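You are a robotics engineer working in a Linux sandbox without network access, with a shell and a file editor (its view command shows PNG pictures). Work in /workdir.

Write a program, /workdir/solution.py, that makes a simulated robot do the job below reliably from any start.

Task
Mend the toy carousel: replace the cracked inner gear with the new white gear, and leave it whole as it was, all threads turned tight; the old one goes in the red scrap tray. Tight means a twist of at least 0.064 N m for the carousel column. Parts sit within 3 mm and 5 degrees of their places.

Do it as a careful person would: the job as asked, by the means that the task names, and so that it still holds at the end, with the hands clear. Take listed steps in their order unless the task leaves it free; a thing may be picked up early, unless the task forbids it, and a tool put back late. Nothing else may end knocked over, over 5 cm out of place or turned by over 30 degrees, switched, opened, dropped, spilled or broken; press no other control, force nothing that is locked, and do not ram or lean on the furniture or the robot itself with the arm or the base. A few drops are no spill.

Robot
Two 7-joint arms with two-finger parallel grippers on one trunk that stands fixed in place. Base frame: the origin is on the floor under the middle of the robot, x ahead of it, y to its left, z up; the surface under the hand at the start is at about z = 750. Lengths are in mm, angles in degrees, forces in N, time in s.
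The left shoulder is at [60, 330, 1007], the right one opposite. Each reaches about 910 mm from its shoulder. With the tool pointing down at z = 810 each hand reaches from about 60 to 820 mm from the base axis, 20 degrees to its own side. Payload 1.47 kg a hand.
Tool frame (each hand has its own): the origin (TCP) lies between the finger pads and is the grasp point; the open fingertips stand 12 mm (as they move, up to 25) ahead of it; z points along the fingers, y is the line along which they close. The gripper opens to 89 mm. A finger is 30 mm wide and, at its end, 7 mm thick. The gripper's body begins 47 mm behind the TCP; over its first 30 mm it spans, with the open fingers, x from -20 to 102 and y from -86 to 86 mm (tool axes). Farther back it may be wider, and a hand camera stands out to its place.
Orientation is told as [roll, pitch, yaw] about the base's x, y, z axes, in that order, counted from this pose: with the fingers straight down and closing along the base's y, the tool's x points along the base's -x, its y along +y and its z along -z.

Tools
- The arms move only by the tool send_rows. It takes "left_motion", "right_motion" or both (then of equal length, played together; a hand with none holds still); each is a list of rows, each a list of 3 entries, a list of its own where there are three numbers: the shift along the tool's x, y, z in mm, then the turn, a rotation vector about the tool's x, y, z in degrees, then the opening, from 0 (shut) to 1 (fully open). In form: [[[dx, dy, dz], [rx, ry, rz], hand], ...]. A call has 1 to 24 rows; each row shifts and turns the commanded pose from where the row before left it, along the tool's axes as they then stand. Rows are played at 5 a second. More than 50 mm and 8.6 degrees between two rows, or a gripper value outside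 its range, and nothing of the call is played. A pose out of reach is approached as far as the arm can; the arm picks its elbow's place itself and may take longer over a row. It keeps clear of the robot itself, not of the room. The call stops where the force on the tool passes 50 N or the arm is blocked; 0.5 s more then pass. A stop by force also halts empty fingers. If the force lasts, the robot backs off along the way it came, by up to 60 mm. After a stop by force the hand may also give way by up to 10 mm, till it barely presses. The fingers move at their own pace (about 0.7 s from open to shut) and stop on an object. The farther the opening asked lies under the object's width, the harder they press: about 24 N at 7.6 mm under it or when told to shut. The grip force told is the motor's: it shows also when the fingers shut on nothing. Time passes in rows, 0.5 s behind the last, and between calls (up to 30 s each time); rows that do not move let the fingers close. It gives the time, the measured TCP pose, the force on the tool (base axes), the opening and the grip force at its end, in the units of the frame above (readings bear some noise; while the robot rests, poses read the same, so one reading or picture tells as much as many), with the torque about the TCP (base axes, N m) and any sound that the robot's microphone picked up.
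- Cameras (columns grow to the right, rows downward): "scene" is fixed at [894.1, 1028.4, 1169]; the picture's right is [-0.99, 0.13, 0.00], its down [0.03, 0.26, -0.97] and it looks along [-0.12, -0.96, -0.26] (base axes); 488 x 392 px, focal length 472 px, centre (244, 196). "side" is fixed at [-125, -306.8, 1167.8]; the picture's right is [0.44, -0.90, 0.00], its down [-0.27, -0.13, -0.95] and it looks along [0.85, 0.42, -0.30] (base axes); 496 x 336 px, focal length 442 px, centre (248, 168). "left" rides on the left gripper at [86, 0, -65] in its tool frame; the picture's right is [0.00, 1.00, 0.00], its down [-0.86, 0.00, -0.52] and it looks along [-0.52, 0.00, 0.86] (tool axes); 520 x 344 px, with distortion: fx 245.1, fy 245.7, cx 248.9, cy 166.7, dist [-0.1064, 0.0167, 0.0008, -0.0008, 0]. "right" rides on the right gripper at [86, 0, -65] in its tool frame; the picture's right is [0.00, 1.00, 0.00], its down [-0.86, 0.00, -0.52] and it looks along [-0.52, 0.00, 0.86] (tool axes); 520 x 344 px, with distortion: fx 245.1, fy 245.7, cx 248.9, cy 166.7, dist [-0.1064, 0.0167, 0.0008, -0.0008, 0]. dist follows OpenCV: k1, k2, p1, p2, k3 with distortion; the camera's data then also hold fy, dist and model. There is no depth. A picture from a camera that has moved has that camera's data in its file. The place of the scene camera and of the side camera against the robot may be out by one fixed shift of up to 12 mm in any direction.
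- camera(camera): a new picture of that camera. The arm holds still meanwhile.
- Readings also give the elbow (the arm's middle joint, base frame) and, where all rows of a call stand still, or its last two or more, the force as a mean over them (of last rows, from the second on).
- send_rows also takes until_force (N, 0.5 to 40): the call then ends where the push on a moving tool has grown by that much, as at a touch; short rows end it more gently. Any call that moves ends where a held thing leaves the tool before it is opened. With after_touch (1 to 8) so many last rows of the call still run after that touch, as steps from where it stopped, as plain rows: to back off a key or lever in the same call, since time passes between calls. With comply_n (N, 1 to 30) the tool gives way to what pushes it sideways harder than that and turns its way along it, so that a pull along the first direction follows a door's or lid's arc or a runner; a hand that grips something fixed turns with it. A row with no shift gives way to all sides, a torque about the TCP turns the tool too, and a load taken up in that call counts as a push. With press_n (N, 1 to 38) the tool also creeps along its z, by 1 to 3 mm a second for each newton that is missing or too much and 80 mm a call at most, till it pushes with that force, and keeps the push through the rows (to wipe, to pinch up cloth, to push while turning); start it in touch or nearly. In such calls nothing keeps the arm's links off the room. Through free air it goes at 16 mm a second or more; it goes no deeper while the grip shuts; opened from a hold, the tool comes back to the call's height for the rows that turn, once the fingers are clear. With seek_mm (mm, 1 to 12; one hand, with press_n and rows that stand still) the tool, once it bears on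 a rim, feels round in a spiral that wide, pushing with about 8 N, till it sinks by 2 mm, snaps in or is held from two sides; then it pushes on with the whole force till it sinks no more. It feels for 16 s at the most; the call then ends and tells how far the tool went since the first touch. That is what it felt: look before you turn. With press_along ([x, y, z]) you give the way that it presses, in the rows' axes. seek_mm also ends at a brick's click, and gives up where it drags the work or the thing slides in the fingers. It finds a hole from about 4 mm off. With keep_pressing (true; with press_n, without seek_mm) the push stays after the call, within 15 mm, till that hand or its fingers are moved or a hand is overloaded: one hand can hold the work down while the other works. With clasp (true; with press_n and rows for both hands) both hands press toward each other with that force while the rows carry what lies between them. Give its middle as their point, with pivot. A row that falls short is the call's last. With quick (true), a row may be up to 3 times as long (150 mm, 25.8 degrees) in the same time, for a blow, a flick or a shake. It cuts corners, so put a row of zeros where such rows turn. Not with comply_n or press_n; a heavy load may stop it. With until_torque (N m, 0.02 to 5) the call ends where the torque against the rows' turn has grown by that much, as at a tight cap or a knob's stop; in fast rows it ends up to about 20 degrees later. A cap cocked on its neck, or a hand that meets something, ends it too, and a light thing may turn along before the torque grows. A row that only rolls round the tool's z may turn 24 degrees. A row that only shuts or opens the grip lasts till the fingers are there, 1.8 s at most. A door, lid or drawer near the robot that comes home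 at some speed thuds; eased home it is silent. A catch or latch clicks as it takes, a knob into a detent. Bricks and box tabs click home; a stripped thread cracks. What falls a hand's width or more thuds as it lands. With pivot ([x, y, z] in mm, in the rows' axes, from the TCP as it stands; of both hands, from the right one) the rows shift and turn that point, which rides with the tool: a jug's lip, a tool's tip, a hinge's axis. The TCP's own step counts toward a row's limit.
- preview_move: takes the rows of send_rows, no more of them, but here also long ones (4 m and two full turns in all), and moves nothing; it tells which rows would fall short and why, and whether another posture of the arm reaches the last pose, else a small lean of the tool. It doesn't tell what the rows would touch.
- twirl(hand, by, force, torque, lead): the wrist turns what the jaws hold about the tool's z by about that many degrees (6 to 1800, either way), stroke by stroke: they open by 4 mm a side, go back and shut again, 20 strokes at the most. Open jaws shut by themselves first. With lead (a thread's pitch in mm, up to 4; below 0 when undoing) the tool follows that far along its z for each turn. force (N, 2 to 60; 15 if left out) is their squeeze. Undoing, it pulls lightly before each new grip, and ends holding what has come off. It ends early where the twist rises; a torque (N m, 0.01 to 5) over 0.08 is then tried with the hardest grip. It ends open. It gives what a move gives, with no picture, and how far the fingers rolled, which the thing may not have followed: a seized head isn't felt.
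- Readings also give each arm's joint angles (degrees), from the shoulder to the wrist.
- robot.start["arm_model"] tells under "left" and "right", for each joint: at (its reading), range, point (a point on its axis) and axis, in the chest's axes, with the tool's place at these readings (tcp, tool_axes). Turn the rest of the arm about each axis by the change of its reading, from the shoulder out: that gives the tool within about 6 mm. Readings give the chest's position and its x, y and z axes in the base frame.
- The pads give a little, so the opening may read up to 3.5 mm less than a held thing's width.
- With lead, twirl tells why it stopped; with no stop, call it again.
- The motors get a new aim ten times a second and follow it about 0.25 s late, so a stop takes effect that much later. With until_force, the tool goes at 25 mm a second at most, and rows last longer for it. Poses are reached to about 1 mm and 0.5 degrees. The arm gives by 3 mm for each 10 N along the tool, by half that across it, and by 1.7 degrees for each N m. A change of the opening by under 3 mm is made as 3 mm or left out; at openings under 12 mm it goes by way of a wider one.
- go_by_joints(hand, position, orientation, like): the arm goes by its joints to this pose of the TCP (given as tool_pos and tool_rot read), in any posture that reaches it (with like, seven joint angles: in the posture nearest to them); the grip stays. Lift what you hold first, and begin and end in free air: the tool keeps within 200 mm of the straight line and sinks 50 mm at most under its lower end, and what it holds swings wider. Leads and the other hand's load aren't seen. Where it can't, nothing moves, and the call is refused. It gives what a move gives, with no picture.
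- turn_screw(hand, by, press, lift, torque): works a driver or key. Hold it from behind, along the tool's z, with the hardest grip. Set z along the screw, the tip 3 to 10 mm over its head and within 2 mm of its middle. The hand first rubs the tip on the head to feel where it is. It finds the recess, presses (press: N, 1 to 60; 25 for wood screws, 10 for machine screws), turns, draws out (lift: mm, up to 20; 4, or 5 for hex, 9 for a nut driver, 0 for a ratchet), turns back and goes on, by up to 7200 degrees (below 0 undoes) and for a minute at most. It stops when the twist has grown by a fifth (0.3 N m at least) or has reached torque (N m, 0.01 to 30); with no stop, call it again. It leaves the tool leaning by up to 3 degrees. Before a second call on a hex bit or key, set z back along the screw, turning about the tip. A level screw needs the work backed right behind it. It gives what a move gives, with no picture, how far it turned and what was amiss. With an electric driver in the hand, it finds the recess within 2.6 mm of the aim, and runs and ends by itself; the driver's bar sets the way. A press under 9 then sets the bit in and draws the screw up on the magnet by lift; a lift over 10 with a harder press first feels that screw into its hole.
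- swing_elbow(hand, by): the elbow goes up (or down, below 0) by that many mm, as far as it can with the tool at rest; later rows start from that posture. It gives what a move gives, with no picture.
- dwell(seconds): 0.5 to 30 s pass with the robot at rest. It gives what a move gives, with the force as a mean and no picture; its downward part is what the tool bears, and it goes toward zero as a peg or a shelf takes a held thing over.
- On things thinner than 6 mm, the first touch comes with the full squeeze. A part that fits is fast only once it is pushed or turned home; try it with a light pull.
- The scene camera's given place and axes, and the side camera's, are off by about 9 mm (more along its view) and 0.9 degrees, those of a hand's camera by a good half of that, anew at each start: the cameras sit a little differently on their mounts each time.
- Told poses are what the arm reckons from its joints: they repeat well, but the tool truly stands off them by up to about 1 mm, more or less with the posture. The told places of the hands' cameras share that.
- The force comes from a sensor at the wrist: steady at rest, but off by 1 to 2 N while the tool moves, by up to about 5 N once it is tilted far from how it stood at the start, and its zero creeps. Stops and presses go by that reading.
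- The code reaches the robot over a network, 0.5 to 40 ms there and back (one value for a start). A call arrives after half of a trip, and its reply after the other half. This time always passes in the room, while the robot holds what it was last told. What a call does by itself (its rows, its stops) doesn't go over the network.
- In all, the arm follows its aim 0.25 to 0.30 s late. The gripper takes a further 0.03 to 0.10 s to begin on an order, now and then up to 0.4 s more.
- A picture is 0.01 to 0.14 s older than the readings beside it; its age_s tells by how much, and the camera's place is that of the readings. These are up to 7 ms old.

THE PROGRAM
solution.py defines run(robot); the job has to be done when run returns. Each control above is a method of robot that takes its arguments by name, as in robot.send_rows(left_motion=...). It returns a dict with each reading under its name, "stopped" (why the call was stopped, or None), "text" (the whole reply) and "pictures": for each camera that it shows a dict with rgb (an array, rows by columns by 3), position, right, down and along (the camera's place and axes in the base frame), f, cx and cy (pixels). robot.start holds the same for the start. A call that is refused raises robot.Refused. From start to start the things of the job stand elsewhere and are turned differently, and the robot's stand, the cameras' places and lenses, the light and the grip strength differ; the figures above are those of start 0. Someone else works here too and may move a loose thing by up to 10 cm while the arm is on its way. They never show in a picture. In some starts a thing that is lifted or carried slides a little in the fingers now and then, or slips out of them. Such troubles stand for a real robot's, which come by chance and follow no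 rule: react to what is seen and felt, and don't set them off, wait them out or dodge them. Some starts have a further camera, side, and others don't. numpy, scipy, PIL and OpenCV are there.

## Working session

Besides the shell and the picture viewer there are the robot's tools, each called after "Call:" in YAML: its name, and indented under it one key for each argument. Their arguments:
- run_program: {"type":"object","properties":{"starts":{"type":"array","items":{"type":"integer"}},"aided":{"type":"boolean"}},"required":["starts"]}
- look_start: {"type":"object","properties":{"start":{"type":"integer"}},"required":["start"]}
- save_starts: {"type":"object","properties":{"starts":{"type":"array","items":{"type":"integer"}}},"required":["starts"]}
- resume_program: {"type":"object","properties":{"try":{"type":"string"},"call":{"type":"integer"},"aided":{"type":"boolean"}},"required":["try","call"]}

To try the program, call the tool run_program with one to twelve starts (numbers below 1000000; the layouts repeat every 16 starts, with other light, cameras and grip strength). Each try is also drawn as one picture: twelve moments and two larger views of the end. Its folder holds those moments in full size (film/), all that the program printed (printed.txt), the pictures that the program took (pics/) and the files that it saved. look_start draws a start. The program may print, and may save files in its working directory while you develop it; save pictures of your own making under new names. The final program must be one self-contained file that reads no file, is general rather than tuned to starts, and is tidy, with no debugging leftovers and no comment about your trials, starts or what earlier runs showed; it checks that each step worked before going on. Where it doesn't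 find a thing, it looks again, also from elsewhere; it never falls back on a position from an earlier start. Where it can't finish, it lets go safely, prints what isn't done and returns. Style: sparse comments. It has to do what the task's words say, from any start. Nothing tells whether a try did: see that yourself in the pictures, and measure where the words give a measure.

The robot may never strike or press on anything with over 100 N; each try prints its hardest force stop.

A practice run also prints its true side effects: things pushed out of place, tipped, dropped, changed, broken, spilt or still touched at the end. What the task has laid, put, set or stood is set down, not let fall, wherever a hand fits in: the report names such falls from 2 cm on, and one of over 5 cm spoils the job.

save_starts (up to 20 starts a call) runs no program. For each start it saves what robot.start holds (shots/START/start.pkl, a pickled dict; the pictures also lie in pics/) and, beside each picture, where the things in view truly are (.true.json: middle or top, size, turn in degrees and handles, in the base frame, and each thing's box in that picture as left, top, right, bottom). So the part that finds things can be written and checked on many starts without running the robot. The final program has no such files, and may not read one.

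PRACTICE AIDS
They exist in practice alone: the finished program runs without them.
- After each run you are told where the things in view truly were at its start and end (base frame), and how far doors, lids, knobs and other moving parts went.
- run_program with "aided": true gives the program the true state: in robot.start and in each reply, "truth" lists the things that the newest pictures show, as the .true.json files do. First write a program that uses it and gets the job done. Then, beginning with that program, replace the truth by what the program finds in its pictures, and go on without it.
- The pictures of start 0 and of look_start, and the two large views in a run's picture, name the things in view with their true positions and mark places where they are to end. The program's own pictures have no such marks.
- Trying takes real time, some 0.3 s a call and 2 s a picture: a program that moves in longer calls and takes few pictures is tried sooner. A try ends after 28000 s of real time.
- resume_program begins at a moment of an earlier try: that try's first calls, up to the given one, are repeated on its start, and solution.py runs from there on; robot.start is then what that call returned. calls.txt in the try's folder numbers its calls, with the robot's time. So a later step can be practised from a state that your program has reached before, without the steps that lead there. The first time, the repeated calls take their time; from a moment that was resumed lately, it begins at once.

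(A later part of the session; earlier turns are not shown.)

```bash
cd /workdir; sed -n 1,420p src/f_job.py
```

```text
# ---------------------------------------------------------------- the job

TRAY, DISH = (Part(name, tuple(Ring(paint, 27, 0, 18, x=x, y=y) for x in (-30, 0, 30) for y in (-30, 0, 30)))
              for name, paint in (("scrap tray", "red"), ("spares dish", "blue")))
OUTER_PARTS = (CANOPY, COLUMN, PLATFORM, COVER, WHEEL)
GEARS = (OLD_GEAR, NEW_GEAR)
UPRIGHT_REACH = 708.0
THREAD_START = 101.3
TIGHT = 0.064
TURNS = (0, -20, 20, -45, 45, -90, 90)
# the room that the hand needs around a small part
ELBOW_ROOM = {COLUMN: 32, WHEEL: 34, NEW_GEAR: 32, BASE: 80}


@dataclass
class Load:
    """A held part: its foot and axes in the tool's axes, and the tilt at which it is upright."""
    part: Part
    foot: np.ndarray
    axes: np.ndarray
    tilt: float
    print: GripPrint = None
    drop: float = 0.0


class Job:
    def __init__(self, robot):
        readings = dict(robot.start)
        self.arms = [Arm(robot, name, readings) for name in ("left", "right")]
        self.start_views = [View(picture) for picture in robot.start["pictures"].values()]
        self.arm = self.main = self.arms[0]
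        self.table = TABLE
        self.pose = {}
        self.built = [BASE, OLD_GEAR, WHEEL, COVER, PLATFORM, COLUMN, CANOPY]
        self.load = None
        self.map = None
        self.blocked = []
        self.mistaken = []
        self.screwed_in = 0.0
        self.plan = {}
        self.old_yaw = {}
        self.pin = np.array([PIN_RADIUS, 0, 0])

    # ------------------------------------------------------------ moving about

    def stow(self, arm):
        place = at(arm.shoulder[:2] + 300 * heading(30 * arm.side), 1120)
        arm.move(arm.nearest(at(arm.aim, max(arm.aim[2], 1040)), arm.yaw, arm.tilt))
        arm.asked = FULL_OPEN
        arm.move(place, arm.outward(place), 0)

    def use(self, arm):
        if arm is not self.arm:
            self.stow(self.arm)
            self.arm = arm

    def obstacles(self, but=()):
        """Middle, radius and top of all that is known to stand on the table."""
        held = self.load.part if self.load else None
        things = [(placed(np.array([ring.x, ring.y, 0]), pose)[:2], ring.outer, pose[2] + ring.high)
                  for part, pose in self.pose.items() if part not in (*but, held) for ring in part.shape]
        if PLATFORM in self.pose and PLATFORM not in (*but, held):
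            things.append((self.pose[PLATFORM][:2], HORSE_RADIUS + 8, self.pose[PLATFORM][2] + HORSE_HEIGHT))
        things += [(xy, 0, self.table + 100) for xy in (self.map.clutter[::5] if self.map else ())]
        return (np.array(column) for column in zip(*things))

    def clearance(self, tcp, yaw, tilt, part):
        hull = hand_hull(part.width + 20) @ tool_axes(0, tilt, yaw).T + tcp
        xy, radius, top = self.obstacles(but=(part, TRAY, DISH))
        return np.maximum(norm(hull[:, None, :2] - xy) - radius, hull[:, 2:] - top).min()

    def cruise_height(self, start, end):
        """The lowest height for the TCP at which hand and load pass over everything on the way."""
        way = np.linspace(start[:2], end[:2], 30)
        xy, radius, top = self.obstacles()
        gap = norm(xy[:, None] - way).min(1) - radius
        hang, wide = (self.load.part.grip + 14, self.load.part.radius + 12) if self.load else (34, 0)
        return max(top[gap < wide].max(initial=self.table + 10) + hang, top[gap < 70].max(initial=0) + 34,
                   top[gap < 130].max(initial=0) - 20)

    def go(self, tcp, yaw=None, tilt=None, step=40):
        stopped = self.arm.move(tcp, yaw, tilt, step)
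        self.check_load()
        if stopped or norm(self.arm.tcp - tcp) > 12:
            raise Mishap(f"the hand did not get where it was sent ({stopped or 'out of reach'})")

    def travel(self, tcp, yaw, tilt):
        """Up, across and down to this pose, or as near to it as the arm reaches."""
        arm = self.arm
        tcp = arm.nearest(tcp, yaw, tilt)
        height = max(self.cruise_height(arm.aim, tcp), tcp[2])
        if height > arm.aim[2] + 1:
            self.go(arm.nearest(at(arm.aim, height), arm.yaw, arm.tilt))
        if abs(yaw - arm.yaw) > 70 and abs(arm.tilt) < 1 and not self.load:
            arm.roll(np.clip(yaw - arm.outward(tcp), -Arm.TWIST, Arm.TWIST) + arm.outward(arm.aim) - arm.yaw + 0.01)
        self.go(arm.nearest(at(tcp, height), yaw, tilt), yaw, tilt, 30 if self.load else 45)
        if height > tcp[2] + 1:
            self.go(tcp, step=25)

    def lower(self, z, step=3):
        """Down until something is touched; tells whether it was."""
        stopped = self.arm.move(at(self.arm.aim, z), step=step, until_force=3)
        self.check_load()
        return bool(stopped)

    def settle(self, point, goal, tilt):
        """Bring this point of the tool over the goal, by the measured pose."""
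        arm = self.arm
        for _ in range(3):
            if norm((arm.tcp + arm.axes @ point)[:2] - goal[:2]) < 0.35:
                break
            yaw = arm.yaw
            arm.sync()
            self.go(at(goal[:2] - (tool_axes(0, tilt, yaw) @ point)[:2], arm.tcp[2]), yaw, tilt)

    # ------------------------------------------------------------ getting to know the place

    def overlook(self, xy, z=1150):
        """Look straight down on a place from high up."""
        arm = self.arm
        place = at(arm.shoulder[:2] - heading(arm.outward(xy)) * np.clip(arm.radius(xy) - 40, 380, 640), z)
        if self.pose:
            self.travel(place, arm.outward(place), 31)
        else:
            self.go(place, arm.outward(place), 31)
        return self.look()

    def look(self):
        view = self.arm.look()
        self.check_load()
        if self.load:
            self.measure_slide(view)
            view.hide_part(self.load.part, self.load_pose())
        return view

    def sweep(self, xy):
        arm = self.arm
        radius = np.clip(arm.radius(xy), 460, 640)
        for turn in np.degrees(250 / radius) * np.array([0, -1, 1]):
            yield self.overlook(arm.shoulder[:2] - radius * heading(arm.outward(xy) + turn))

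    def find_carousel(self):
        guess, strength = find_canopy(self.start_views)
        for arm in self.arms:
            self.stow(arm)
        places = [guess] * int(strength > 0.2) + [np.array([550.0, y]) for y in (150, 500, -200, -500)]
        for place in places:
            self.use(min(self.arms, key=lambda arm: arm.radius(place)))
            view = self.overlook(place)
            pose, score = spot(view, CANOPY.shape, upright(find_canopy([view])[0], TABLE + CANOPY.seat), 24, LOOSE)
            if score > 0.5:
                self.pose[CANOPY] = upright(pose, TABLE + CANOPY.seat, pose[3])
                self.main = min(self.arms, key=lambda arm: arm.radius(pose))
                return
        raise Stuck("the carousel was not found")

    def calibrate(self, arm):
        """Look at the canopy from all sides to learn how this hand's camera sits; gives the views."""
        self.use(arm)
        for _ in range(3):
            xy, views, poses = self.pose[CANOPY][:2], [], []
            for view in self.calibration_views(xy):
                pose, score = spot(view, CANOPY.shape, self.pose[CANOPY], 120 if not views else 24, LOOSE)
                views.append(view)
                poses.append(pose if score > 0.5 else None)
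                if score > 0.5:
                    self.pose[CANOPY] = upright(pose, self.pose[CANOPY][2], pose[3])
            good = [(view, pose) for view, pose in zip(views, poses) if pose is not None]
            if len(good) < 5 or poses[-1] is None:
                pose, score = spot(self.overlook(xy), CANOPY.shape, self.pose[CANOPY], 200)
                if score > 0.5:
                    self.pose[CANOPY] = pose
                continue
            mount, pose, error = calibrate(*zip(*good))
            if error < 0.6:
                arm.mount, arm.gains = mount, white_balance([view for view, _ in good], pose)
                for view in views:
                    view.aim(arm.mount).tint(arm.gains)
                return views, pose
        raise Stuck("the hand camera could not be calibrated")

    def calibration_views(self, xy):
        arm = self.arm
        yield from self.sweep(xy)
        for twist, tilt, z in ((-100, 0, 1020), (0, 30, 1030), (100, 0, 1020), (0, 0, 1012)):
            xy = self.pose[CANOPY][:2]
            yaw = arm.outward(xy) + twist
            self.travel(at(xy, z), yaw, tilt)
            yield self.look()

    def survey(self):
        self.find_carousel()
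        views, pose = self.calibrate(self.main)
        self.table = pose[2] - CANOPY.seat
        for part in self.built:
            self.pose[part] = upright(pose, self.table + part.seat, pose[3])
        for view in views:
            view.hide(np.vstack([circle(r, self.table + z, np.arange(0, 360, 10.0))
                                 for r, z in ((73, 0), (83, 75), (83, 172), (14, 225))]) + at(pose, 0))
        table_map = TableMap(views, pose[:2])
        for tray, paint in ((TRAY, "red"), (DISH, "blue")):
            self.find_tray(tray, paint, views)
        self.pose[NEW_GEAR] = upright(self.pose[DISH], self.table + 4)
        table_map.measure([(self.pose[part][:2], 90) for part in (BASE, TRAY, DISH)])
        self.map = table_map
        helper = min(self.arms, key=lambda arm: arm.radius(self.pose[DISH]))
        self.fetcher = self.main
        if helper is not self.main and self.main.radius(self.pose[DISH]) > 800:
            self.calibrate(helper)
            self.fetcher = helper
            self.use(self.main)
            self.pose[CANOPY] = upright(pose, self.table + CANOPY.seat, pose[3])
        self.choose_spot(CANOPY)

    def find_tray(self, tray, paint, views):
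        centre = self.pose[BASE][:2]
        for place in (None, *(centre + 300 * heading(self.arm.outward(centre) + turn) for turn in (90, 180, 270, 0))):
            if place is not None:
                views = [self.overlook(place)]
            found = TableMap(views, centre).trays(paint)
            if found:
                self.pose[tray] = upright(found[0][0], self.table, found[0][1])
                return
        raise Stuck(f"the {tray.name} was not found")

    # ------------------------------------------------------------ finding parts

    def guide(self):
        """The topmost part that is centred on the spindle."""
        return [part for part in self.built if part not in GEARS][-1]

    def shape_of(self, part):
        if part in self.built and part in (COLUMN, WHEEL):
            under = PLATFORM if part is COLUMN else BASE
            return part.shape + lifted(under, under.seat - part.seat)
        return part.shape

    def see(self, view, part, radius):
        """Find the part in this view near its last known place, and note where it is."""
        if part in GEARS and part in self.built:
            if not self.see(view, BASE, radius):
                return False
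            pose, score = spot(view, part.shape, self.pose[part], 2)
            if score > 0.3 and norm(pose[:2] - self.pose[part][:2]) < 2.5:
                self.pose[part] = pose
            return True
        pose, score = spot(view, self.shape_of(part), self.pose[part], radius)
        if score < 0.3:
            return False
        if part is BASE:
            pose = self.with_base_yaw(view, pose)
        if part is PLATFORM or part is COLUMN and part in self.built:
            platform = upright(pose, pose[2] - (0 if part is PLATFORM else COLUMN.seat - PLATFORM.seat))
            yaw, plain = horse_yaw(view, platform)
            if plain > 0.05:
                self.pose[PLATFORM][3] += wrap(yaw - self.pose[PLATFORM][3], 90)
                pose[3] = self.pose[part][3]
        self.note(part, pose)
        return True

    def with_base_yaw(self, view, pose):
        """The base's yaw is the bearing of the gear's pin; the motor's pinion beside it shows it."""
        shape = (MOTOR,) + (lifted(OLD_GEAR, OLD_GEAR.seat, PIN_RADIUS) if OLD_GEAR in self.built else ())
        scores = []
        for yaw in np.arange(0, 360, 2.5):
            turned = upright(pose, pose[2], yaw)
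            scores.append(likeness(view, outline_in(view, shape, turned), turned, np.zeros((1, 2)), 2.0)[0])
        if max(scores) < 0.3:
            return pose
        return refine(view, BASE.shape + shape, upright(pose, pose[2], 2.5 * np.argmax(scores)))[0]

    def note(self, part, pose):
        self.pose[part] = pose
        if part in self.built:
            for other in self.built:
                self.pose[other][:2] = pose[:2]
                if other in GEARS:
                    self.pose[other][:2] = placed(self.pin, upright(pose, 0, self.pose[BASE][3]))[:2]

    def search(self, part):
        """Look for a part that is not where it was, from high up and then from the sides."""
        target = self.guide() if part in self.built else part
        last, shape = self.pose[target], self.shape_of(target)
        heights = {last[2]} if target in self.built else {self.table} | ({self.table + 4} if target in GEARS else set())
        for count, view in enumerate(self.sweep(last[:2])):
            for other, pose in self.pose.items():
                if other not in (target, TRAY, DISH) and not (target in self.built and other in self.built):
                    view.hide_part(other, pose)
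            fits = [fit for z in heights for fit in matches(view, shape, upright(last, z, last[3]), 300 if count else 170)]
            for pose, score in sorted(fits, key=lambda fit: -fit[1]):
                if score > 0.3 and self.map.is_open(pose) and all(norm(pose[:2] - xy) > 8 for xy in self.mistaken):
                    self.mistaken.append(pose[:2].copy())
                    if target in GEARS:
                        in_tray = any(norm(pose[:2] - self.pose[tray][:2]) < 45 for tray in (TRAY, DISH))
                        pose[2] = self.table + 4 * in_tray
                    self.note(target, pose)
                    return
        raise Stuck(f"the {part.name} was not found")

    def stance(self, part):
        """The TCP, yaw and tilt for gripping the part where it stands."""
        arm, pose = self.arm, self.pose[part]
        outward = arm.outward(pose)
        built_in = part in self.built
        if part is PLATFORM:
            turns = [wrap(pose[3] + 45 + k - outward) for k in range(0, 360, 90)]
        elif part in GEARS and built_in:
            turns = [wrap(self.pose[BASE][3] + k - outward) for k in (0, 180)]
        else:
            turns = TURNS
        feet = [pose[:3] + (0, 0, part.entry - part.seat + 12 if built_in else 30)]
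        if part is CANOPY:
            feet.append(at(self.plan[part], self.table + 30) if built_in
                        else at(self.pose[BASE], self.table + part.entry + 10))
        options = []
        for tilt in range(0, 61 if not built_in else 26 if part is CANOPY else 1, 5):
            for turn in turns:
                tcp = grip_point(part, pose, outward + turn, tilt)
                spare = min(arm.spare(foot + tcp - pose[:3], arm.outward(foot) + turn, tilt) for foot in feet)
                if abs(turn) <= Arm.TWIST and spare > 0:
                    tight = max(0, 14 - self.clearance(tcp, outward + turn, tilt, part))
                    options.append((100 * (tilt > 0) + tilt + abs(turn) / 10 + 12 * tight, tcp, outward + turn, tilt))
        if not options:
            raise Stuck(f"the {part.name} is out of reach")
        return min(options, key=lambda option: option[0])[1:]

    def hover(self, part):
        """Bring the open hand over the part, wherever it now is, and measure it."""
        self.mistaken = []
        for _ in range(5):
            tcp, yaw, tilt = self.stance(part)
            self.arm.asked = part.width + 20
            self.travel(tcp + (0, 0, 50), yaw, tilt)
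            if not self.see(self.look(), part, 24):
                self.search(part)
                continue
            again, yaw_again, tilt_again = self.stance(part)
            if norm(again - tcp) < 10 and abs(yaw_again - yaw) < 6 and tilt_again == tilt:
                return again, yaw_again, tilt
        raise Mishap(f"the {part.name} could not be approached")

    # ------------------------------------------------------------ gripping and setting down

    def holds(self, part):
        return abs(self.arm.opening - part.width) < 3.5 and self.arm.read("finger_force") > 4

    def load_pose(self):
        arm, load = self.arm, self.load
        turns = Rotation.from_matrix(arm.axes @ load.axes).as_euler("zxy", degrees=True)
        return np.r_[arm.tcp + arm.axes @ load.foot, turns]

    def check_load(self):
        if self.load and not self.holds(self.load.part):
            part, pose = self.load.part, self.load_pose()
            self.load = None
            if part not in self.built:
                self.pose[part] = upright(pose, self.table, pose[3])
            raise Mishap(f"the {part.name} slipped out of the fingers")

    def grasp(self, part):
        arm = self.arm
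        tcp, yaw, tilt = self.hover(part)
        self.go(arm.nearest(at(tcp, arm.aim[2]), yaw, tilt), yaw, tilt)
        if arm.move(tcp, step=5, until_force=4) and arm.tcp[2] > tcp[2] + 2:
            raise Mishap(f"the fingers met something on their way to the {part.name}")
        before = self.pose[part].copy()
        if not self.see(self.look(), part, 8) or norm(self.pose[part][:2] - before[:2]) > 6:
            raise Mishap(f"the {part.name} is no longer between the fingers")
        self.settle(np.zeros(3), grip_point(part, self.pose[part], yaw, tilt), tilt)
        arm.grip(part.width - 12)
        if not self.holds(part):
            raise Mishap(f"the fingers did not close on the {part.name}")
        self.take_up(part, tilt)
        self.load.print = GripPrint(arm.look(), part.shape, self.load_pose(), arm.tcp, arm.axes)

    def take_up(self, part, tilt):
        arm, pose = self.arm, self.pose[part]
        foot = (pose[:3] - arm.tcp) @ arm.axes * (1, 0, 1)
        self.load = Load(part, foot, arm.axes.T @ pose_axes(pose), tilt)

    def measure_slide(self, view):
        arm, load = self.arm, self.load
        if load.print:
            drop, match = load.print.drop(view, arm.tcp, arm.axes)
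            if match > 0.42 and abs(drop - load.drop) > 0.8:
                load.foot = load.foot - (drop - load.drop) * arm.axes[2]
                load.drop = drop

    def carry(self, foot, yaw):
        self.travel(foot - tool_axes(0, self.load.tilt, yaw) @ self.load.foot, yaw, self.load.tilt)

    def release(self):
        part, pose = self.load.part, self.load_pose()
        self.load = None
        self.pose[part] = upright(pose, pose[2], pose[3])
        self.arm.grip(part.width + 18)

    def withdraw(self, by=50):
        arm = self.arm
        self.go(arm.aim + (0, 0, min(by, 25)))
        self.go(arm.nearest(arm.aim + (0, 0, by - 25), arm.yaw, arm.tilt))

    def free_cells(self, part):
        """Places within reach, their distance from clutter or the edge, from known things, and their cost."""
        cells, room, own = (a[::2, ::2].reshape((-1,) + a.shape[2:])
                            for a in (self.map.cells, self.map.room, self.map.own_top))
        radius = self.main.radius(cells)
        usable = (room > 24) & (radius > 280) & (radius < UPRIGHT_REACH + 70)
        cells, room, own = cells[usable], room[usable], own[usable]
        taken = list(self.blocked)
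        for other, pose in self.pose.items():
            if other in (TRAY, DISH):
                taken += [(placed(np.array([ring.x, ring.y, 0]), pose)[:2], ring.outer) for ring in other.shape]
            elif other is not part and (other is BASE or other not in self.built):
                taken.append((pose[:2], ELBOW_ROOM.get(other, other.radius)))
        gaps = np.min([norm(cells - xy) - size for xy, size in taken], axis=0)
        return cells, room, gaps, 0.03 * norm(cells - self.pose[BASE][:2]) + 12 * ~own

    def choose_spot(self, part):
        """A free place for this part that leaves room for those still to come."""
```

```bash
cd /workdir; sed -n 421,900p src/f_job.py; cat dev/tail.py; cat dev/mkdev.py; cat dev/build.sh
```

```text
        waiting = [part] + [p for p in self.built if p in OUTER_PARTS and p is not part and OLD_GEAR in self.built]
        if part is not NEW_GEAR and self.main.radius(self.pose[NEW_GEAR]) > 700:
            waiting.append(NEW_GEAR)
        cells, room, gaps, cost = self.free_cells(part)
        size = {p: ELBOW_ROOM.get(p, p.radius) for p in waiting}
        beyond = np.maximum(self.main.radius(cells) - UPRIGHT_REACH, 0)
        costs = {p: cost + beyond * (0.15 if p is CANOPY else 1000) for p in waiting}
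        if NEW_GEAR in costs:
            costs[NEW_GEAR] += np.maximum(self.fetcher.radius(cells) - 760, 0)
        if self.load and part is CANOPY:
            costs[part] += 1000 * np.maximum(beyond - 4 * self.load.tilt, 0)

        def rate(p, spots):
            left = np.min([gaps] + [norm(cells - xy) - size[q] for q, xy in spots.items() if q is not p], axis=0)
            margin = np.minimum(left - size[p], room - max(0.8 * p.radius, 30))
            return np.minimum(margin, 40) + 4 * np.minimum(margin, 14) - costs[p], margin

        random, plans = np.random.default_rng(0), []
        for attempt in range(60):
            spots = {p: xy for p, xy in self.plan.items() if p in waiting and not attempt}
            for p in sorted(waiting, key=lambda p: -p.radius + random.normal(0, 15)):
                pull = cells @ random.normal(0, 0.15, 2) + random.normal(0, 0.15) * norm(cells - self.pose[BASE][:2])
                spots.setdefault(p, cells[(rate(p, spots)[0] + pull).argmax()])
            for p in waiting * 3:
                spots[p] = cells[rate(p, spots)[0].argmax()]
            plans.append((sum(rate(p, spots)[0][norm(cells - spots[p]).argmin()] for p in waiting), spots))
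        self.plan = max(plans, key=lambda plan: plan[0])[1]
        value, margin = rate(part, self.plan)
        if part is NEW_GEAR and self.load:
            for k in np.argsort(-value)[:250]:
                value[k] += 100 - 5 * self.best_yaw(at(cells[k], self.table))[1]
        best = value.argmax()
        if margin[best] < -4:
            raise Stuck(f"there is no room to set the {part.name} down")
        self.margin = margin[best]
        return cells[best]

    def best_yaw(self, foot):
        """The yaw at which the loaded hand has most room at this place, and how far short of ideal it is."""
        options = []
        for turn in TURNS:
            yaw = self.arm.outward(foot) + turn
            tcp = foot - tool_axes(0, self.load.tilt, yaw) @ self.load.foot
            options.append((yaw, abs(turn) / 10 + max(0, 18 - self.clearance(tcp, yaw, self.load.tilt, self.load.part))
                            + 10 * max(0, -self.arm.spare(tcp + (0, 0, 30), yaw, self.load.tilt))))
            if options[-1][1] <= abs(turn) / 10:
                break
        return min(options, key=lambda option: option[1])

    def set_down(self):
        """Stand the load on a free place of the table."""
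        part = self.load.part
        for _ in range(3):
            foot = at(self.choose_spot(part), self.table)
            self.carry(foot + (0, 0, 22), self.best_yaw(foot)[0])
            self.look()
            if self.touch_down(self.table) and abs(self.load_pose()[2] - self.table) < 8:
                self.release()
                self.pose[part][2] = self.table
                self.withdraw()
                if not self.see(self.look(), part, 24):
                    raise Mishap(f"the {part.name} does not stand where it was set down")
                return
            self.blocked.append((foot[:2], 0.6 * part.radius))
            self.withdraw()
        raise Stuck(f"the {part.name} could not be set down")

    def touch_down(self, level):
        """Lower the load until it rests; tells whether it does."""
        for _ in range(4):
            start = self.arm.tcp[2]
            touched = self.lower(start - (self.load_pose()[2] - level) - 7)
            if not touched or self.load_pose()[2] < level + 2 or self.arm.tcp[2] > start - 1:
                break
        return touched

    # ------------------------------------------------------------ taking apart

    def lift_off(self, part):
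        self.grasp(part)
        if part in self.built:
            self.old_yaw.setdefault(part, self.pose[part][3])
            if part is COLUMN:
                self.unscrew()
            self.go(self.arm.aim + (0, 0, self.table + part.entry + 12 - self.load_pose()[2]), step=12)
            self.built.remove(part)
            if part is OLD_GEAR and self.see(self.look(), BASE, 8):
                self.pin = (self.pose[part][:3] - self.pose[BASE][:3]) @ pose_axes(self.pose[BASE])
        else:
            self.go(self.arm.aim + (0, 0, 25), step=12)

    def remove(self, part):
        if part in self.built:
            self.lift_off(part)
            self.set_down()
        else:
            self.hover(part)

    def scrap(self, part):
        self.lift_off(part)
        arm = self.arm
        for _ in range(4):
            tray = self.pose[TRAY][:2]
            foot = at(tray, self.table + 4)
            yaw = arm.outward(foot)
            tcp = foot + (0, 0, part.grip)
            tilt = next((t for t in range(0, 50, 5) if arm.spare(tcp + (0, 0, 50), yaw, t) > 0), 50)
            self.travel(tcp + (0, 0, 90), yaw, tilt)
            if not self.see_tray(self.look()):
                self.find_tray(TRAY, "red", [self.overlook(tray)])
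            if norm(self.pose[TRAY][:2] - tray) > 12:
                continue
            self.go(at(self.pose[TRAY], self.table + 30) - tool_axes(0, tilt, yaw) @ self.load.foot, step=25)
            touched = self.touch_down(self.table + 4)
            if touched and self.load_pose()[2] < self.table + 10 + part.radius * np.sin(np.radians(tilt)):
                self.release()
                self.pose[part][2] = self.table + 4
                self.withdraw(90)
                view = self.look()
                if self.see_tray(view) and self.see(view, part, 24) and norm(self.pose[part][:2] - self.pose[TRAY][:2]) < 40:
                    return
                raise Mishap("the cracked gear is not in the tray")
            self.withdraw()
        raise Mishap("the cracked gear could not be set in the tray")

    def see_tray(self, view):
        found = TableMap([view], self.pose[TRAY][:2], 220).trays("red")
        if found:
            self.pose[TRAY] = upright(found[0][0], self.table, found[0][1])
        return bool(found)

    # ------------------------------------------------------------ the thread

    def regrip(self, turn):
        """Let go of the column, turn the hand to this twist and grip it again on its axis."""
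        arm = self.arm
        self.release()
        arm.roll(arm.outward(arm.aim) + turn - arm.yaw + 0.01)
        if not self.see(self.look(), COLUMN, 8):
            raise Mishap("the column is no longer between the fingers")
        self.idle_force = arm.read("force")[2]
        self.settle(np.zeros(3), self.pose[COLUMN], 0)
        arm.grip(COLUMN.width - 12)
        if not self.holds(COLUMN):
            raise Mishap("the fingers did not close on the column")
        self.take_up(COLUMN, 0)

    def pull_on_column(self):
        """The force with which the column holds back when it is raised a little."""
        arm, height = self.arm, self.arm.aim[2]
        self.go(arm.aim + (0, 0, 3.5))
        arm.rest(3)
        pull = self.idle_force - arm.read("mean force")[2]
        self.go(at(arm.aim, height))
        return pull

    def unscrew(self):
        arm = self.arm
        for stroke in range(16):
            self.regrip(-Arm.TWIST)
            arm.roll(2 * Arm.TWIST)
            self.check_load()
            if stroke >= 8 and self.pull_on_column() < 2.2:
                self.regrip(0)
                return
        raise Stuck("the column does not come off its thread")

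    def tighten(self):
        arm = self.arm
        for _ in range(16):
            self.regrip(Arm.TWIST)
            end = arm.yaw - 2 * Arm.TWIST
            while arm.yaw > end + 8:
                start, rate = arm.yaw, 22 if self.screwed_in < 1250 else 6
                stopped = arm.roll(end - start, rate, until_torque=0.05, press_n=3)
                self.screwed_in += start - arm.yaw
                self.check_load()
                if stopped and self.snug(end - 20):
                    return
                if not stopped or arm.yaw > start - 1:
                    break
        raise Stuck("the column does not come tight")

    def snug(self, end):
        """Turn on by single degrees while the thread resists; tells whether it came tight."""
        arm, twists = self.arm, []
        while arm.yaw > end:
            arm.roll(-1.0)
            twists.append(arm.twist())
            if twists[-1] > 2 * TIGHT or len(twists) > 20 and np.median(twists[-12:]) > 1.3 * TIGHT:
                return True
            if len(twists) > 2 and max(twists[-3:]) < 0.3 * TIGHT:
                break
        return False

    # ------------------------------------------------------------ putting together

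    def fetch(self, part):
        """Take a loose part with the fingers straight down, first bringing it nearer if need be."""
        for _ in range(3):
            self.use(self.fetcher if part is NEW_GEAR and self.main.radius(self.pose[part]) > 800 else self.main)
            self.lift_off(part)
            if self.arm is self.main and (self.load.tilt == 0 or part is CANOPY):
                return
            self.set_down()
        raise Mishap(f"the {part.name} could not be brought within reach")

    def seat_of(self, part):
        return placed(self.pin, self.pose[BASE])[:2] if part in GEARS else self.pose[self.guide()][:2]

    def fitting_yaw(self, part):
        """The hand's yaw for building the load in: turned as it was before, or clear of the spindle."""
        outward = self.arm.outward(self.pose[BASE])
        if part in GEARS:
            return outward + wrap(self.pose[BASE][3] - outward, 180)
        if part is COLUMN:
            return outward
        yaw = self.arm.yaw + self.old_yaw[part] - self.load_pose()[3]
        return outward + np.clip(wrap(yaw - outward, {CANOPY: 60, PLATFORM: 90}.get(part, 360)), -Arm.TWIST, Arm.TWIST)

    def line_up(self, part):
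        """Bring the load right over its seat, after a look to see that the carousel has not moved."""
        guide = BASE if part in GEARS else self.guide()
        wide = part.radius > 50
        for aside in (40, 20, 60) if wide else (0, 0, 0):
            known, yaw = self.pose[guide].copy(), self.fitting_yaw(part)
            self.carry(at(self.seat_of(part) + aside * heading(yaw), self.table + part.entry + 14), yaw)
            view = self.look()
            if (still_there(view, self.shape_of(guide), known) if wide
                    else self.see(view, guide, 24) and norm(self.pose[guide][:2] - known[:2]) < 8):
                break
        else:
            self.set_down()
            self.visit(guide)
            raise Mishap("the carousel was not where it had been")
        foot = at(self.seat_of(part), self.table + part.entry + 8)
        self.go(foot - tool_axes(0, self.load.tilt, yaw) @ self.load.foot)
        self.settle(self.load.foot, foot, self.load.tilt)

    def visit(self, part):
        """Find a part and measure it from close above."""
        self.mistaken = []
        for _ in range(5):
            known = self.pose[part].copy()
            self.travel(at(known, known[2] + max(part.grip, 80) + 50), self.arm.outward(known), 0)
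            if not self.see(self.look(), part, 24):
                self.search(part)
            elif norm(self.pose[part][:2] - known[:2]) < 10:
                return
        raise Stuck(f"the {part.name} was not found")

    def slide_on(self, part):
        """Lower the load to its seat, feeling for the hole and for the mesh where it catches."""
        arm = self.arm
        level = self.table + (THREAD_START if part is COLUMN else part.seat)
        rolls = [-14, 7] if part in (NEW_GEAR, WHEEL) else []
        for _ in range(5):
            self.touch_down(level)
            if 2.5 < self.load_pose()[2] - level < 16:
                self.look()
            high = self.load_pose()[2] - level
            if high < 2.5:
                return
            if part is COLUMN:
                arm.rest(4, press_n=6)
            elif high < min(16, part.entry - part.seat - 7) and part is not CANOPY:
                if not rolls:
                    return
                arm.roll(rolls.pop(), 2, press_n=3)
            else:
                threaded_on = high < part.entry - part.seat - 7
                arm.rest(2, press_n=6, seek_mm=2 if threaded_on else 4, press_along=list(map(float, -arm.axes[2])))
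            arm.sync()
            self.check_load()
        raise Mishap(f"the {part.name} did not go onto its seat")

    def fit(self, part):
        if part not in self.built:
            self.fetch(part)
            self.line_up(part)
            self.slide_on(part)
            self.built.append(part)
            self.screwed_in = 0.0
        if part is COLUMN:
            self.tighten()
        self.release()
        self.pose[part][2] = self.table + part.seat
        self.withdraw()
        if not self.see(self.look(), part, 8):
            raise Mishap(f"the {part.name} does not sit in its place")

    def insist(self, step, part):
        for _ in range(6):
            try:
                return step(part)
            except Mishap as mishap:
                problem = mishap
                print(f"{mishap}; trying again")
                self.back_off()
        raise Stuck(problem)

    def back_off(self):
        self.arm.sync()
        if self.load:
            self.withdraw()
            self.set_down()
        else:
            self.arm.grip(max(self.arm.asked, self.arm.opening + 18))
            self.withdraw()

    def mend(self):
        self.survey()
        for part in OUTER_PARTS:
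            self.insist(self.remove, part)
        self.insist(self.scrap, OLD_GEAR)
        for part in (NEW_GEAR,) + OUTER_PARTS[::-1]:
            self.insist(self.fit, part)
        self.stow(self.arm)


def grip_point(part, pose, yaw, tilt):
    """The TCP that has the pads on the part's axis, their lowest corner as low as when upright."""
    angle = np.radians(tilt)
    pads = pose[:3] + (0, 0, part.grip - 24 + 12 * np.cos(angle) + 15 * np.sin(angle))
    return pads - 12 * tool_axes(0, tilt, yaw)[:, 2]


def run(robot):
    job = Job(robot)
    try:
        job.mend()
    except (Stuck, Mishap) as problem:
        print(f"Not finished: {problem}")


# ================= development only =================
import time as _time, pickle as _pickle, traceback as _tb, base64 as _b64, zlib as _zlib, io as _io
_F = open('log.txt', 'w', buffering=1)
_T = open('truth.txt', 'w', buffering=1)
def L(*a): print(*a, file=_F)
def f1(v, n=1): return '[' + ' '.join(f'{x:.{n}f}' for x in np.ravel(v)) + ']'
_NAMES = {'carousel base': BASE, 'white gear': NEW_GEAR, 'carousel cover': COVER, 'horse platform': PLATFORM, 'striped canopy': CANOPY,
          'carousel column': COLUMN, 'scrap tray': TRAY, 'red scrap tray': TRAY, 'blue spares dish': DISH}
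_ALL = {p.name: p for p in (BASE, OLD_GEAR, NEW_GEAR, WHEEL, COVER, PLATFORM, COLUMN, CANOPY, TRAY, DISH)}
def _part(name):
    if name in _NAMES: return _NAMES[name]
    if 'cracked' in name: return OLD_GEAR
    if 'wheel' in name and 'rear' not in name and 'front' not in name: return WHEEL
class Spy:
    def __init__(s, robot, n0=0):
        s.r = robot; s.start = robot.start; s.Refused = robot.Refused; s.n = n0; s.truth = {}; s.job = None; s.fresh = set(); s.names = set()
    def __getattr__(s, name):
        def call(**k):
            r = getattr(s.r, name)(**k); s.n += 1
            h = 'left' if 'left_motion' in k else 'right' if 'right_motion' in k else k.get('hand', k.get('camera', 'left'))
            if h not in ('left', 'right'): h = 'left'
            rows = k.get(h + '_motion')
            o = ' '.join(f'{a}={b}' for a, b in k.items() if 'motion' not in a and a not in ('press_along', 'camera'))
            g = lambda a: r.get(h + '_' + a, np.nan)
            snd = [l for l in r['text'].split('\n') if any(w in l.lower() for w in ('sound', 'heard', 'micro', 'short', 'thud', 'click', 'crack ', 'cracks'))]
            if name == 'camera':
                L(f'#{s.n} pic {h}')
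                s.fresh = set()
                for t in r.get('truth', []):
                    p = _part(t['name'])
                    if p and 'centre' in t: s.truth[p] = t; s.fresh.add(p)
                    elif t['name'] not in s.names: s.names.add(t['name']); L('  other', t['name'])
                j = s.job
                _T.write(repr((s.n, {p.name: s.truth[p] for p in s.fresh}, r.get(h + '_grip_width'), j.load.part.name if j and j.load else None)) + '\n')
                if j and j.load and j.load.part in s.fresh:
                    t = s.truth[j.load.part]; p = j.load_pose(); A = j.arm.axes
                    mid = placed(np.array([0, 0, (63 if j.load.part is PLATFORM else j.load.part.height) / 2]), p)
                    L(f'   INHAND {j.load.part.name} true-model(tool) {f1((np.array(t["centre"]) - mid) @ A)} tilt {t.get("tilt")} model lean {lean(p):.1f}')
            else:
                L(f'#{s.n} t{r["time_s"]:.0f} {name if name != "send_rows" else ""}{h[0]}{len(rows) if rows else ""} {o} p{f1(g("tool_pos"))} r{f1(g("tool_rot"))} F{f1(g("force"))} T{f1(g("ft_torque"), 3)} w{g("grip_width")} f{g("finger_force")}',
                  ('STOP ' + r['stopped'].split('): ')[-1][:90].replace('the force on the tool changed by as much', 'TOUCH')) if r['stopped'] else '', ' | '.join(snd)[:200])
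                if name == 'twirl': L(r['text'][:500])
            return r
        return call
def _wrap(name):
    f = getattr(Job, name)
    def g(self, *a, **k):
        L(f'> {name}', *[x.name for x in a if isinstance(x, (Part, Arm))])
        return f(self, *a, **k)
    setattr(Job, name, g)
for _n in ('find_carousel calibrate hover grasp set_down scrap regrip unscrew tighten fetch line_up slide_on search back_off stow '
           'right_up check_seat let_go visit snug').split():
    if hasattr(Job, _n): _wrap(_n)
_see = Job.see
def _see2(self, view, part, radius, *a, **k):
    before = self.pose[part].copy(); ok = _see(self, view, part, radius, *a, **k); p = self.pose[part]; t = SPY.truth.get(part) if part in SPY.fresh else None
    L(f'   see {part.name} {ok} {f1(p[:4])} moved {norm(p[:2] - before[:2]):.1f}', f'ERR {f1(p[:2] - t["centre"][:2])} true {t["centre"]} yaw {t.get("yaw")} tilt {t.get("tilt")}' if t else '')
    return ok
Job.see = _see2
_drop = GripPrint.drop
def _drop2(self, *a):
    r = _drop(self, *a); L(f'   drop {r[0]:.1f} match {r[1]:.2f}'); return r
GripPrint.drop = _drop2
_still = still_there
def still_there(*a):
    r = _still(*a); L('   still_there', r); return r
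_matches = matches
def matches(view, shape, guess, radius, *a, **k):
    r = _matches(view, shape, guess, radius, *a, **k)
    if radius > 130: L('     matches', *[f'{f1(p[:3], 0)} {s:.2f}' for p, s in r])
    return r
_spot = spot
def spot(view, shape, guess, radius, *a, **k):
    t = _time.process_time(); r = _spot(view, shape, guess, radius, *a, **k); L(f'     spot {shape[0].paint} r{radius} {f1(r[0])} score {r[1]:.2f} {_time.process_time() - t:.1f}s'); return r
class _P(_pickle.Pickler):
    def persistent_id(s, o):
        if isinstance(o, Part): return 'P' + o.name
        if isinstance(o, Spy): return 'S'
        if isinstance(o, View): return 'V'
    def reducer_override(s, o):
        if isinstance(o, type) and o.__name__ in ('Job', 'Arm', 'Load', 'TableMap'): return str, ('CLS' + o.__name__,)
        return NotImplemented
def _state(job):
    def conv(o):
        if isinstance(o, Part): return ('PART', o.name)
        if isinstance(o, Arm): return ('ARM', o.name)
        if isinstance(o, (Load, TableMap)): return ('OBJ', type(o).__name__, conv({k: v for k, v in vars(o).items() if k != 'views'}))
        if isinstance(o, dict): return {conv(k): conv(v) for k, v in o.items()}
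        if isinstance(o, list): return [conv(v) for v in o]
        if isinstance(o, set): return {conv(v) for v in o}
        return o
    return (conv({k: v for k, v in vars(job).items() if k not in ('start_views', 'arms', 'robot')}),
            [{k: v for k, v in vars(a).items() if k not in ('robot', 'readings')} for a in job.arms])
def _restore(job, state):
    def conv(o):
        if isinstance(o, tuple) and o and isinstance(o[0], str):
            if o[0] == 'PART': return _ALL[o[1]]
            if o[0] == 'ARM': return job.arms[o[1] == 'right']
            if o[0] == 'OBJ':
                x = object.__new__(globals()[o[1]]); vars(x).update(conv(o[2])); return x
        if isinstance(o, dict): return {conv(k): conv(v) for k, v in o.items()}
        if isinstance(o, list): return [conv(v) for v in o]
        if isinstance(o, set): return {conv(v) for v in o}
        return o
    vars(job).update(conv(state[0]))
    for a, d in zip(job.arms, state[1]): vars(a).update(d)
def snap(job, tag):
    L(f'=== {tag} at call {SPY.n}')
    open(f'state_{SPY.n}.bin', 'wb').write(_zlib.compress(_pickle.dumps((SPY.n, tag, _state(job)))))
_insist = Job.insist
_SKIP = [None]
def _insist2(self, step, part):
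    tag = f'{step.__name__ if step.__name__ != "g" else "scrap"} {part.name}'
    if _SKIP[0] and _SKIP[0] != tag: return
    _SKIP[0] = None
    snap(self, tag)
    return _insist(self, step, part)
Job.insist = _insist2
_print = print
_COUNT = [0]
MAXMIS = 4
def print(*a, **k):
    if 'file' not in k:
        _print('PRINT', *a, file=_F)
        if 'again' in str(a[0]):
            _COUNT[0] += 1
            if _COUNT[0] > MAXMIS: raise SystemError('dev limit: ' + a[0])
    _print(*a, **k)
_init = Job.__init__
def _init2(self, robot):
    _init(self, robot); SPY.job = self
    if RESUME:
        SPY.n, _SKIP[0], state = _pickle.loads(_zlib.decompress(_b64.b64decode(RESUME)))
        _restore(self, state); self.survey = lambda: None
Job.__init__ = _init2
_run = run
def run(robot):
    global SPY
    SPY = Spy(robot)
    if RESUME and 'arm_model' not in robot.start: robot.start['arm_model'] = {n: {'point': [[60, y, 0]]} for n, y in (('left', 330), ('right', -330))}
    if RESUME: robot.start.setdefault('pictures', {})
    try:
        (EXPERIMENT if 'EXPERIMENT' in globals() else _run)(SPY)
    except Exception:
        L(_tb.format_exc()); _print(_tb.format_exc()[-120:])
# usage: mkdev.py [state file|-] [extra file]
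import sys,glob,base64
core=''.join(open(f).read() for f in sorted(glob.glob('/workdir/src/*.py')))
open('/workdir/dev/core.py','w').write(core)
st=sys.argv[1] if len(sys.argv)>1 else '-'
r=repr(base64.b64encode(open(st,'rb').read()).decode()) if st!='-' else 'None'
ex=''.join(open(f).read() for f in sys.argv[2:])
open('/workdir/solution.py','w').write(core+open('/workdir/dev/tail.py').read()+f'RESUME = {r}\n'+ex)
compile(open('/workdir/solution.py').read(),'s','exec')
cd /workdir; cat src/*.py > dev/core.py
```

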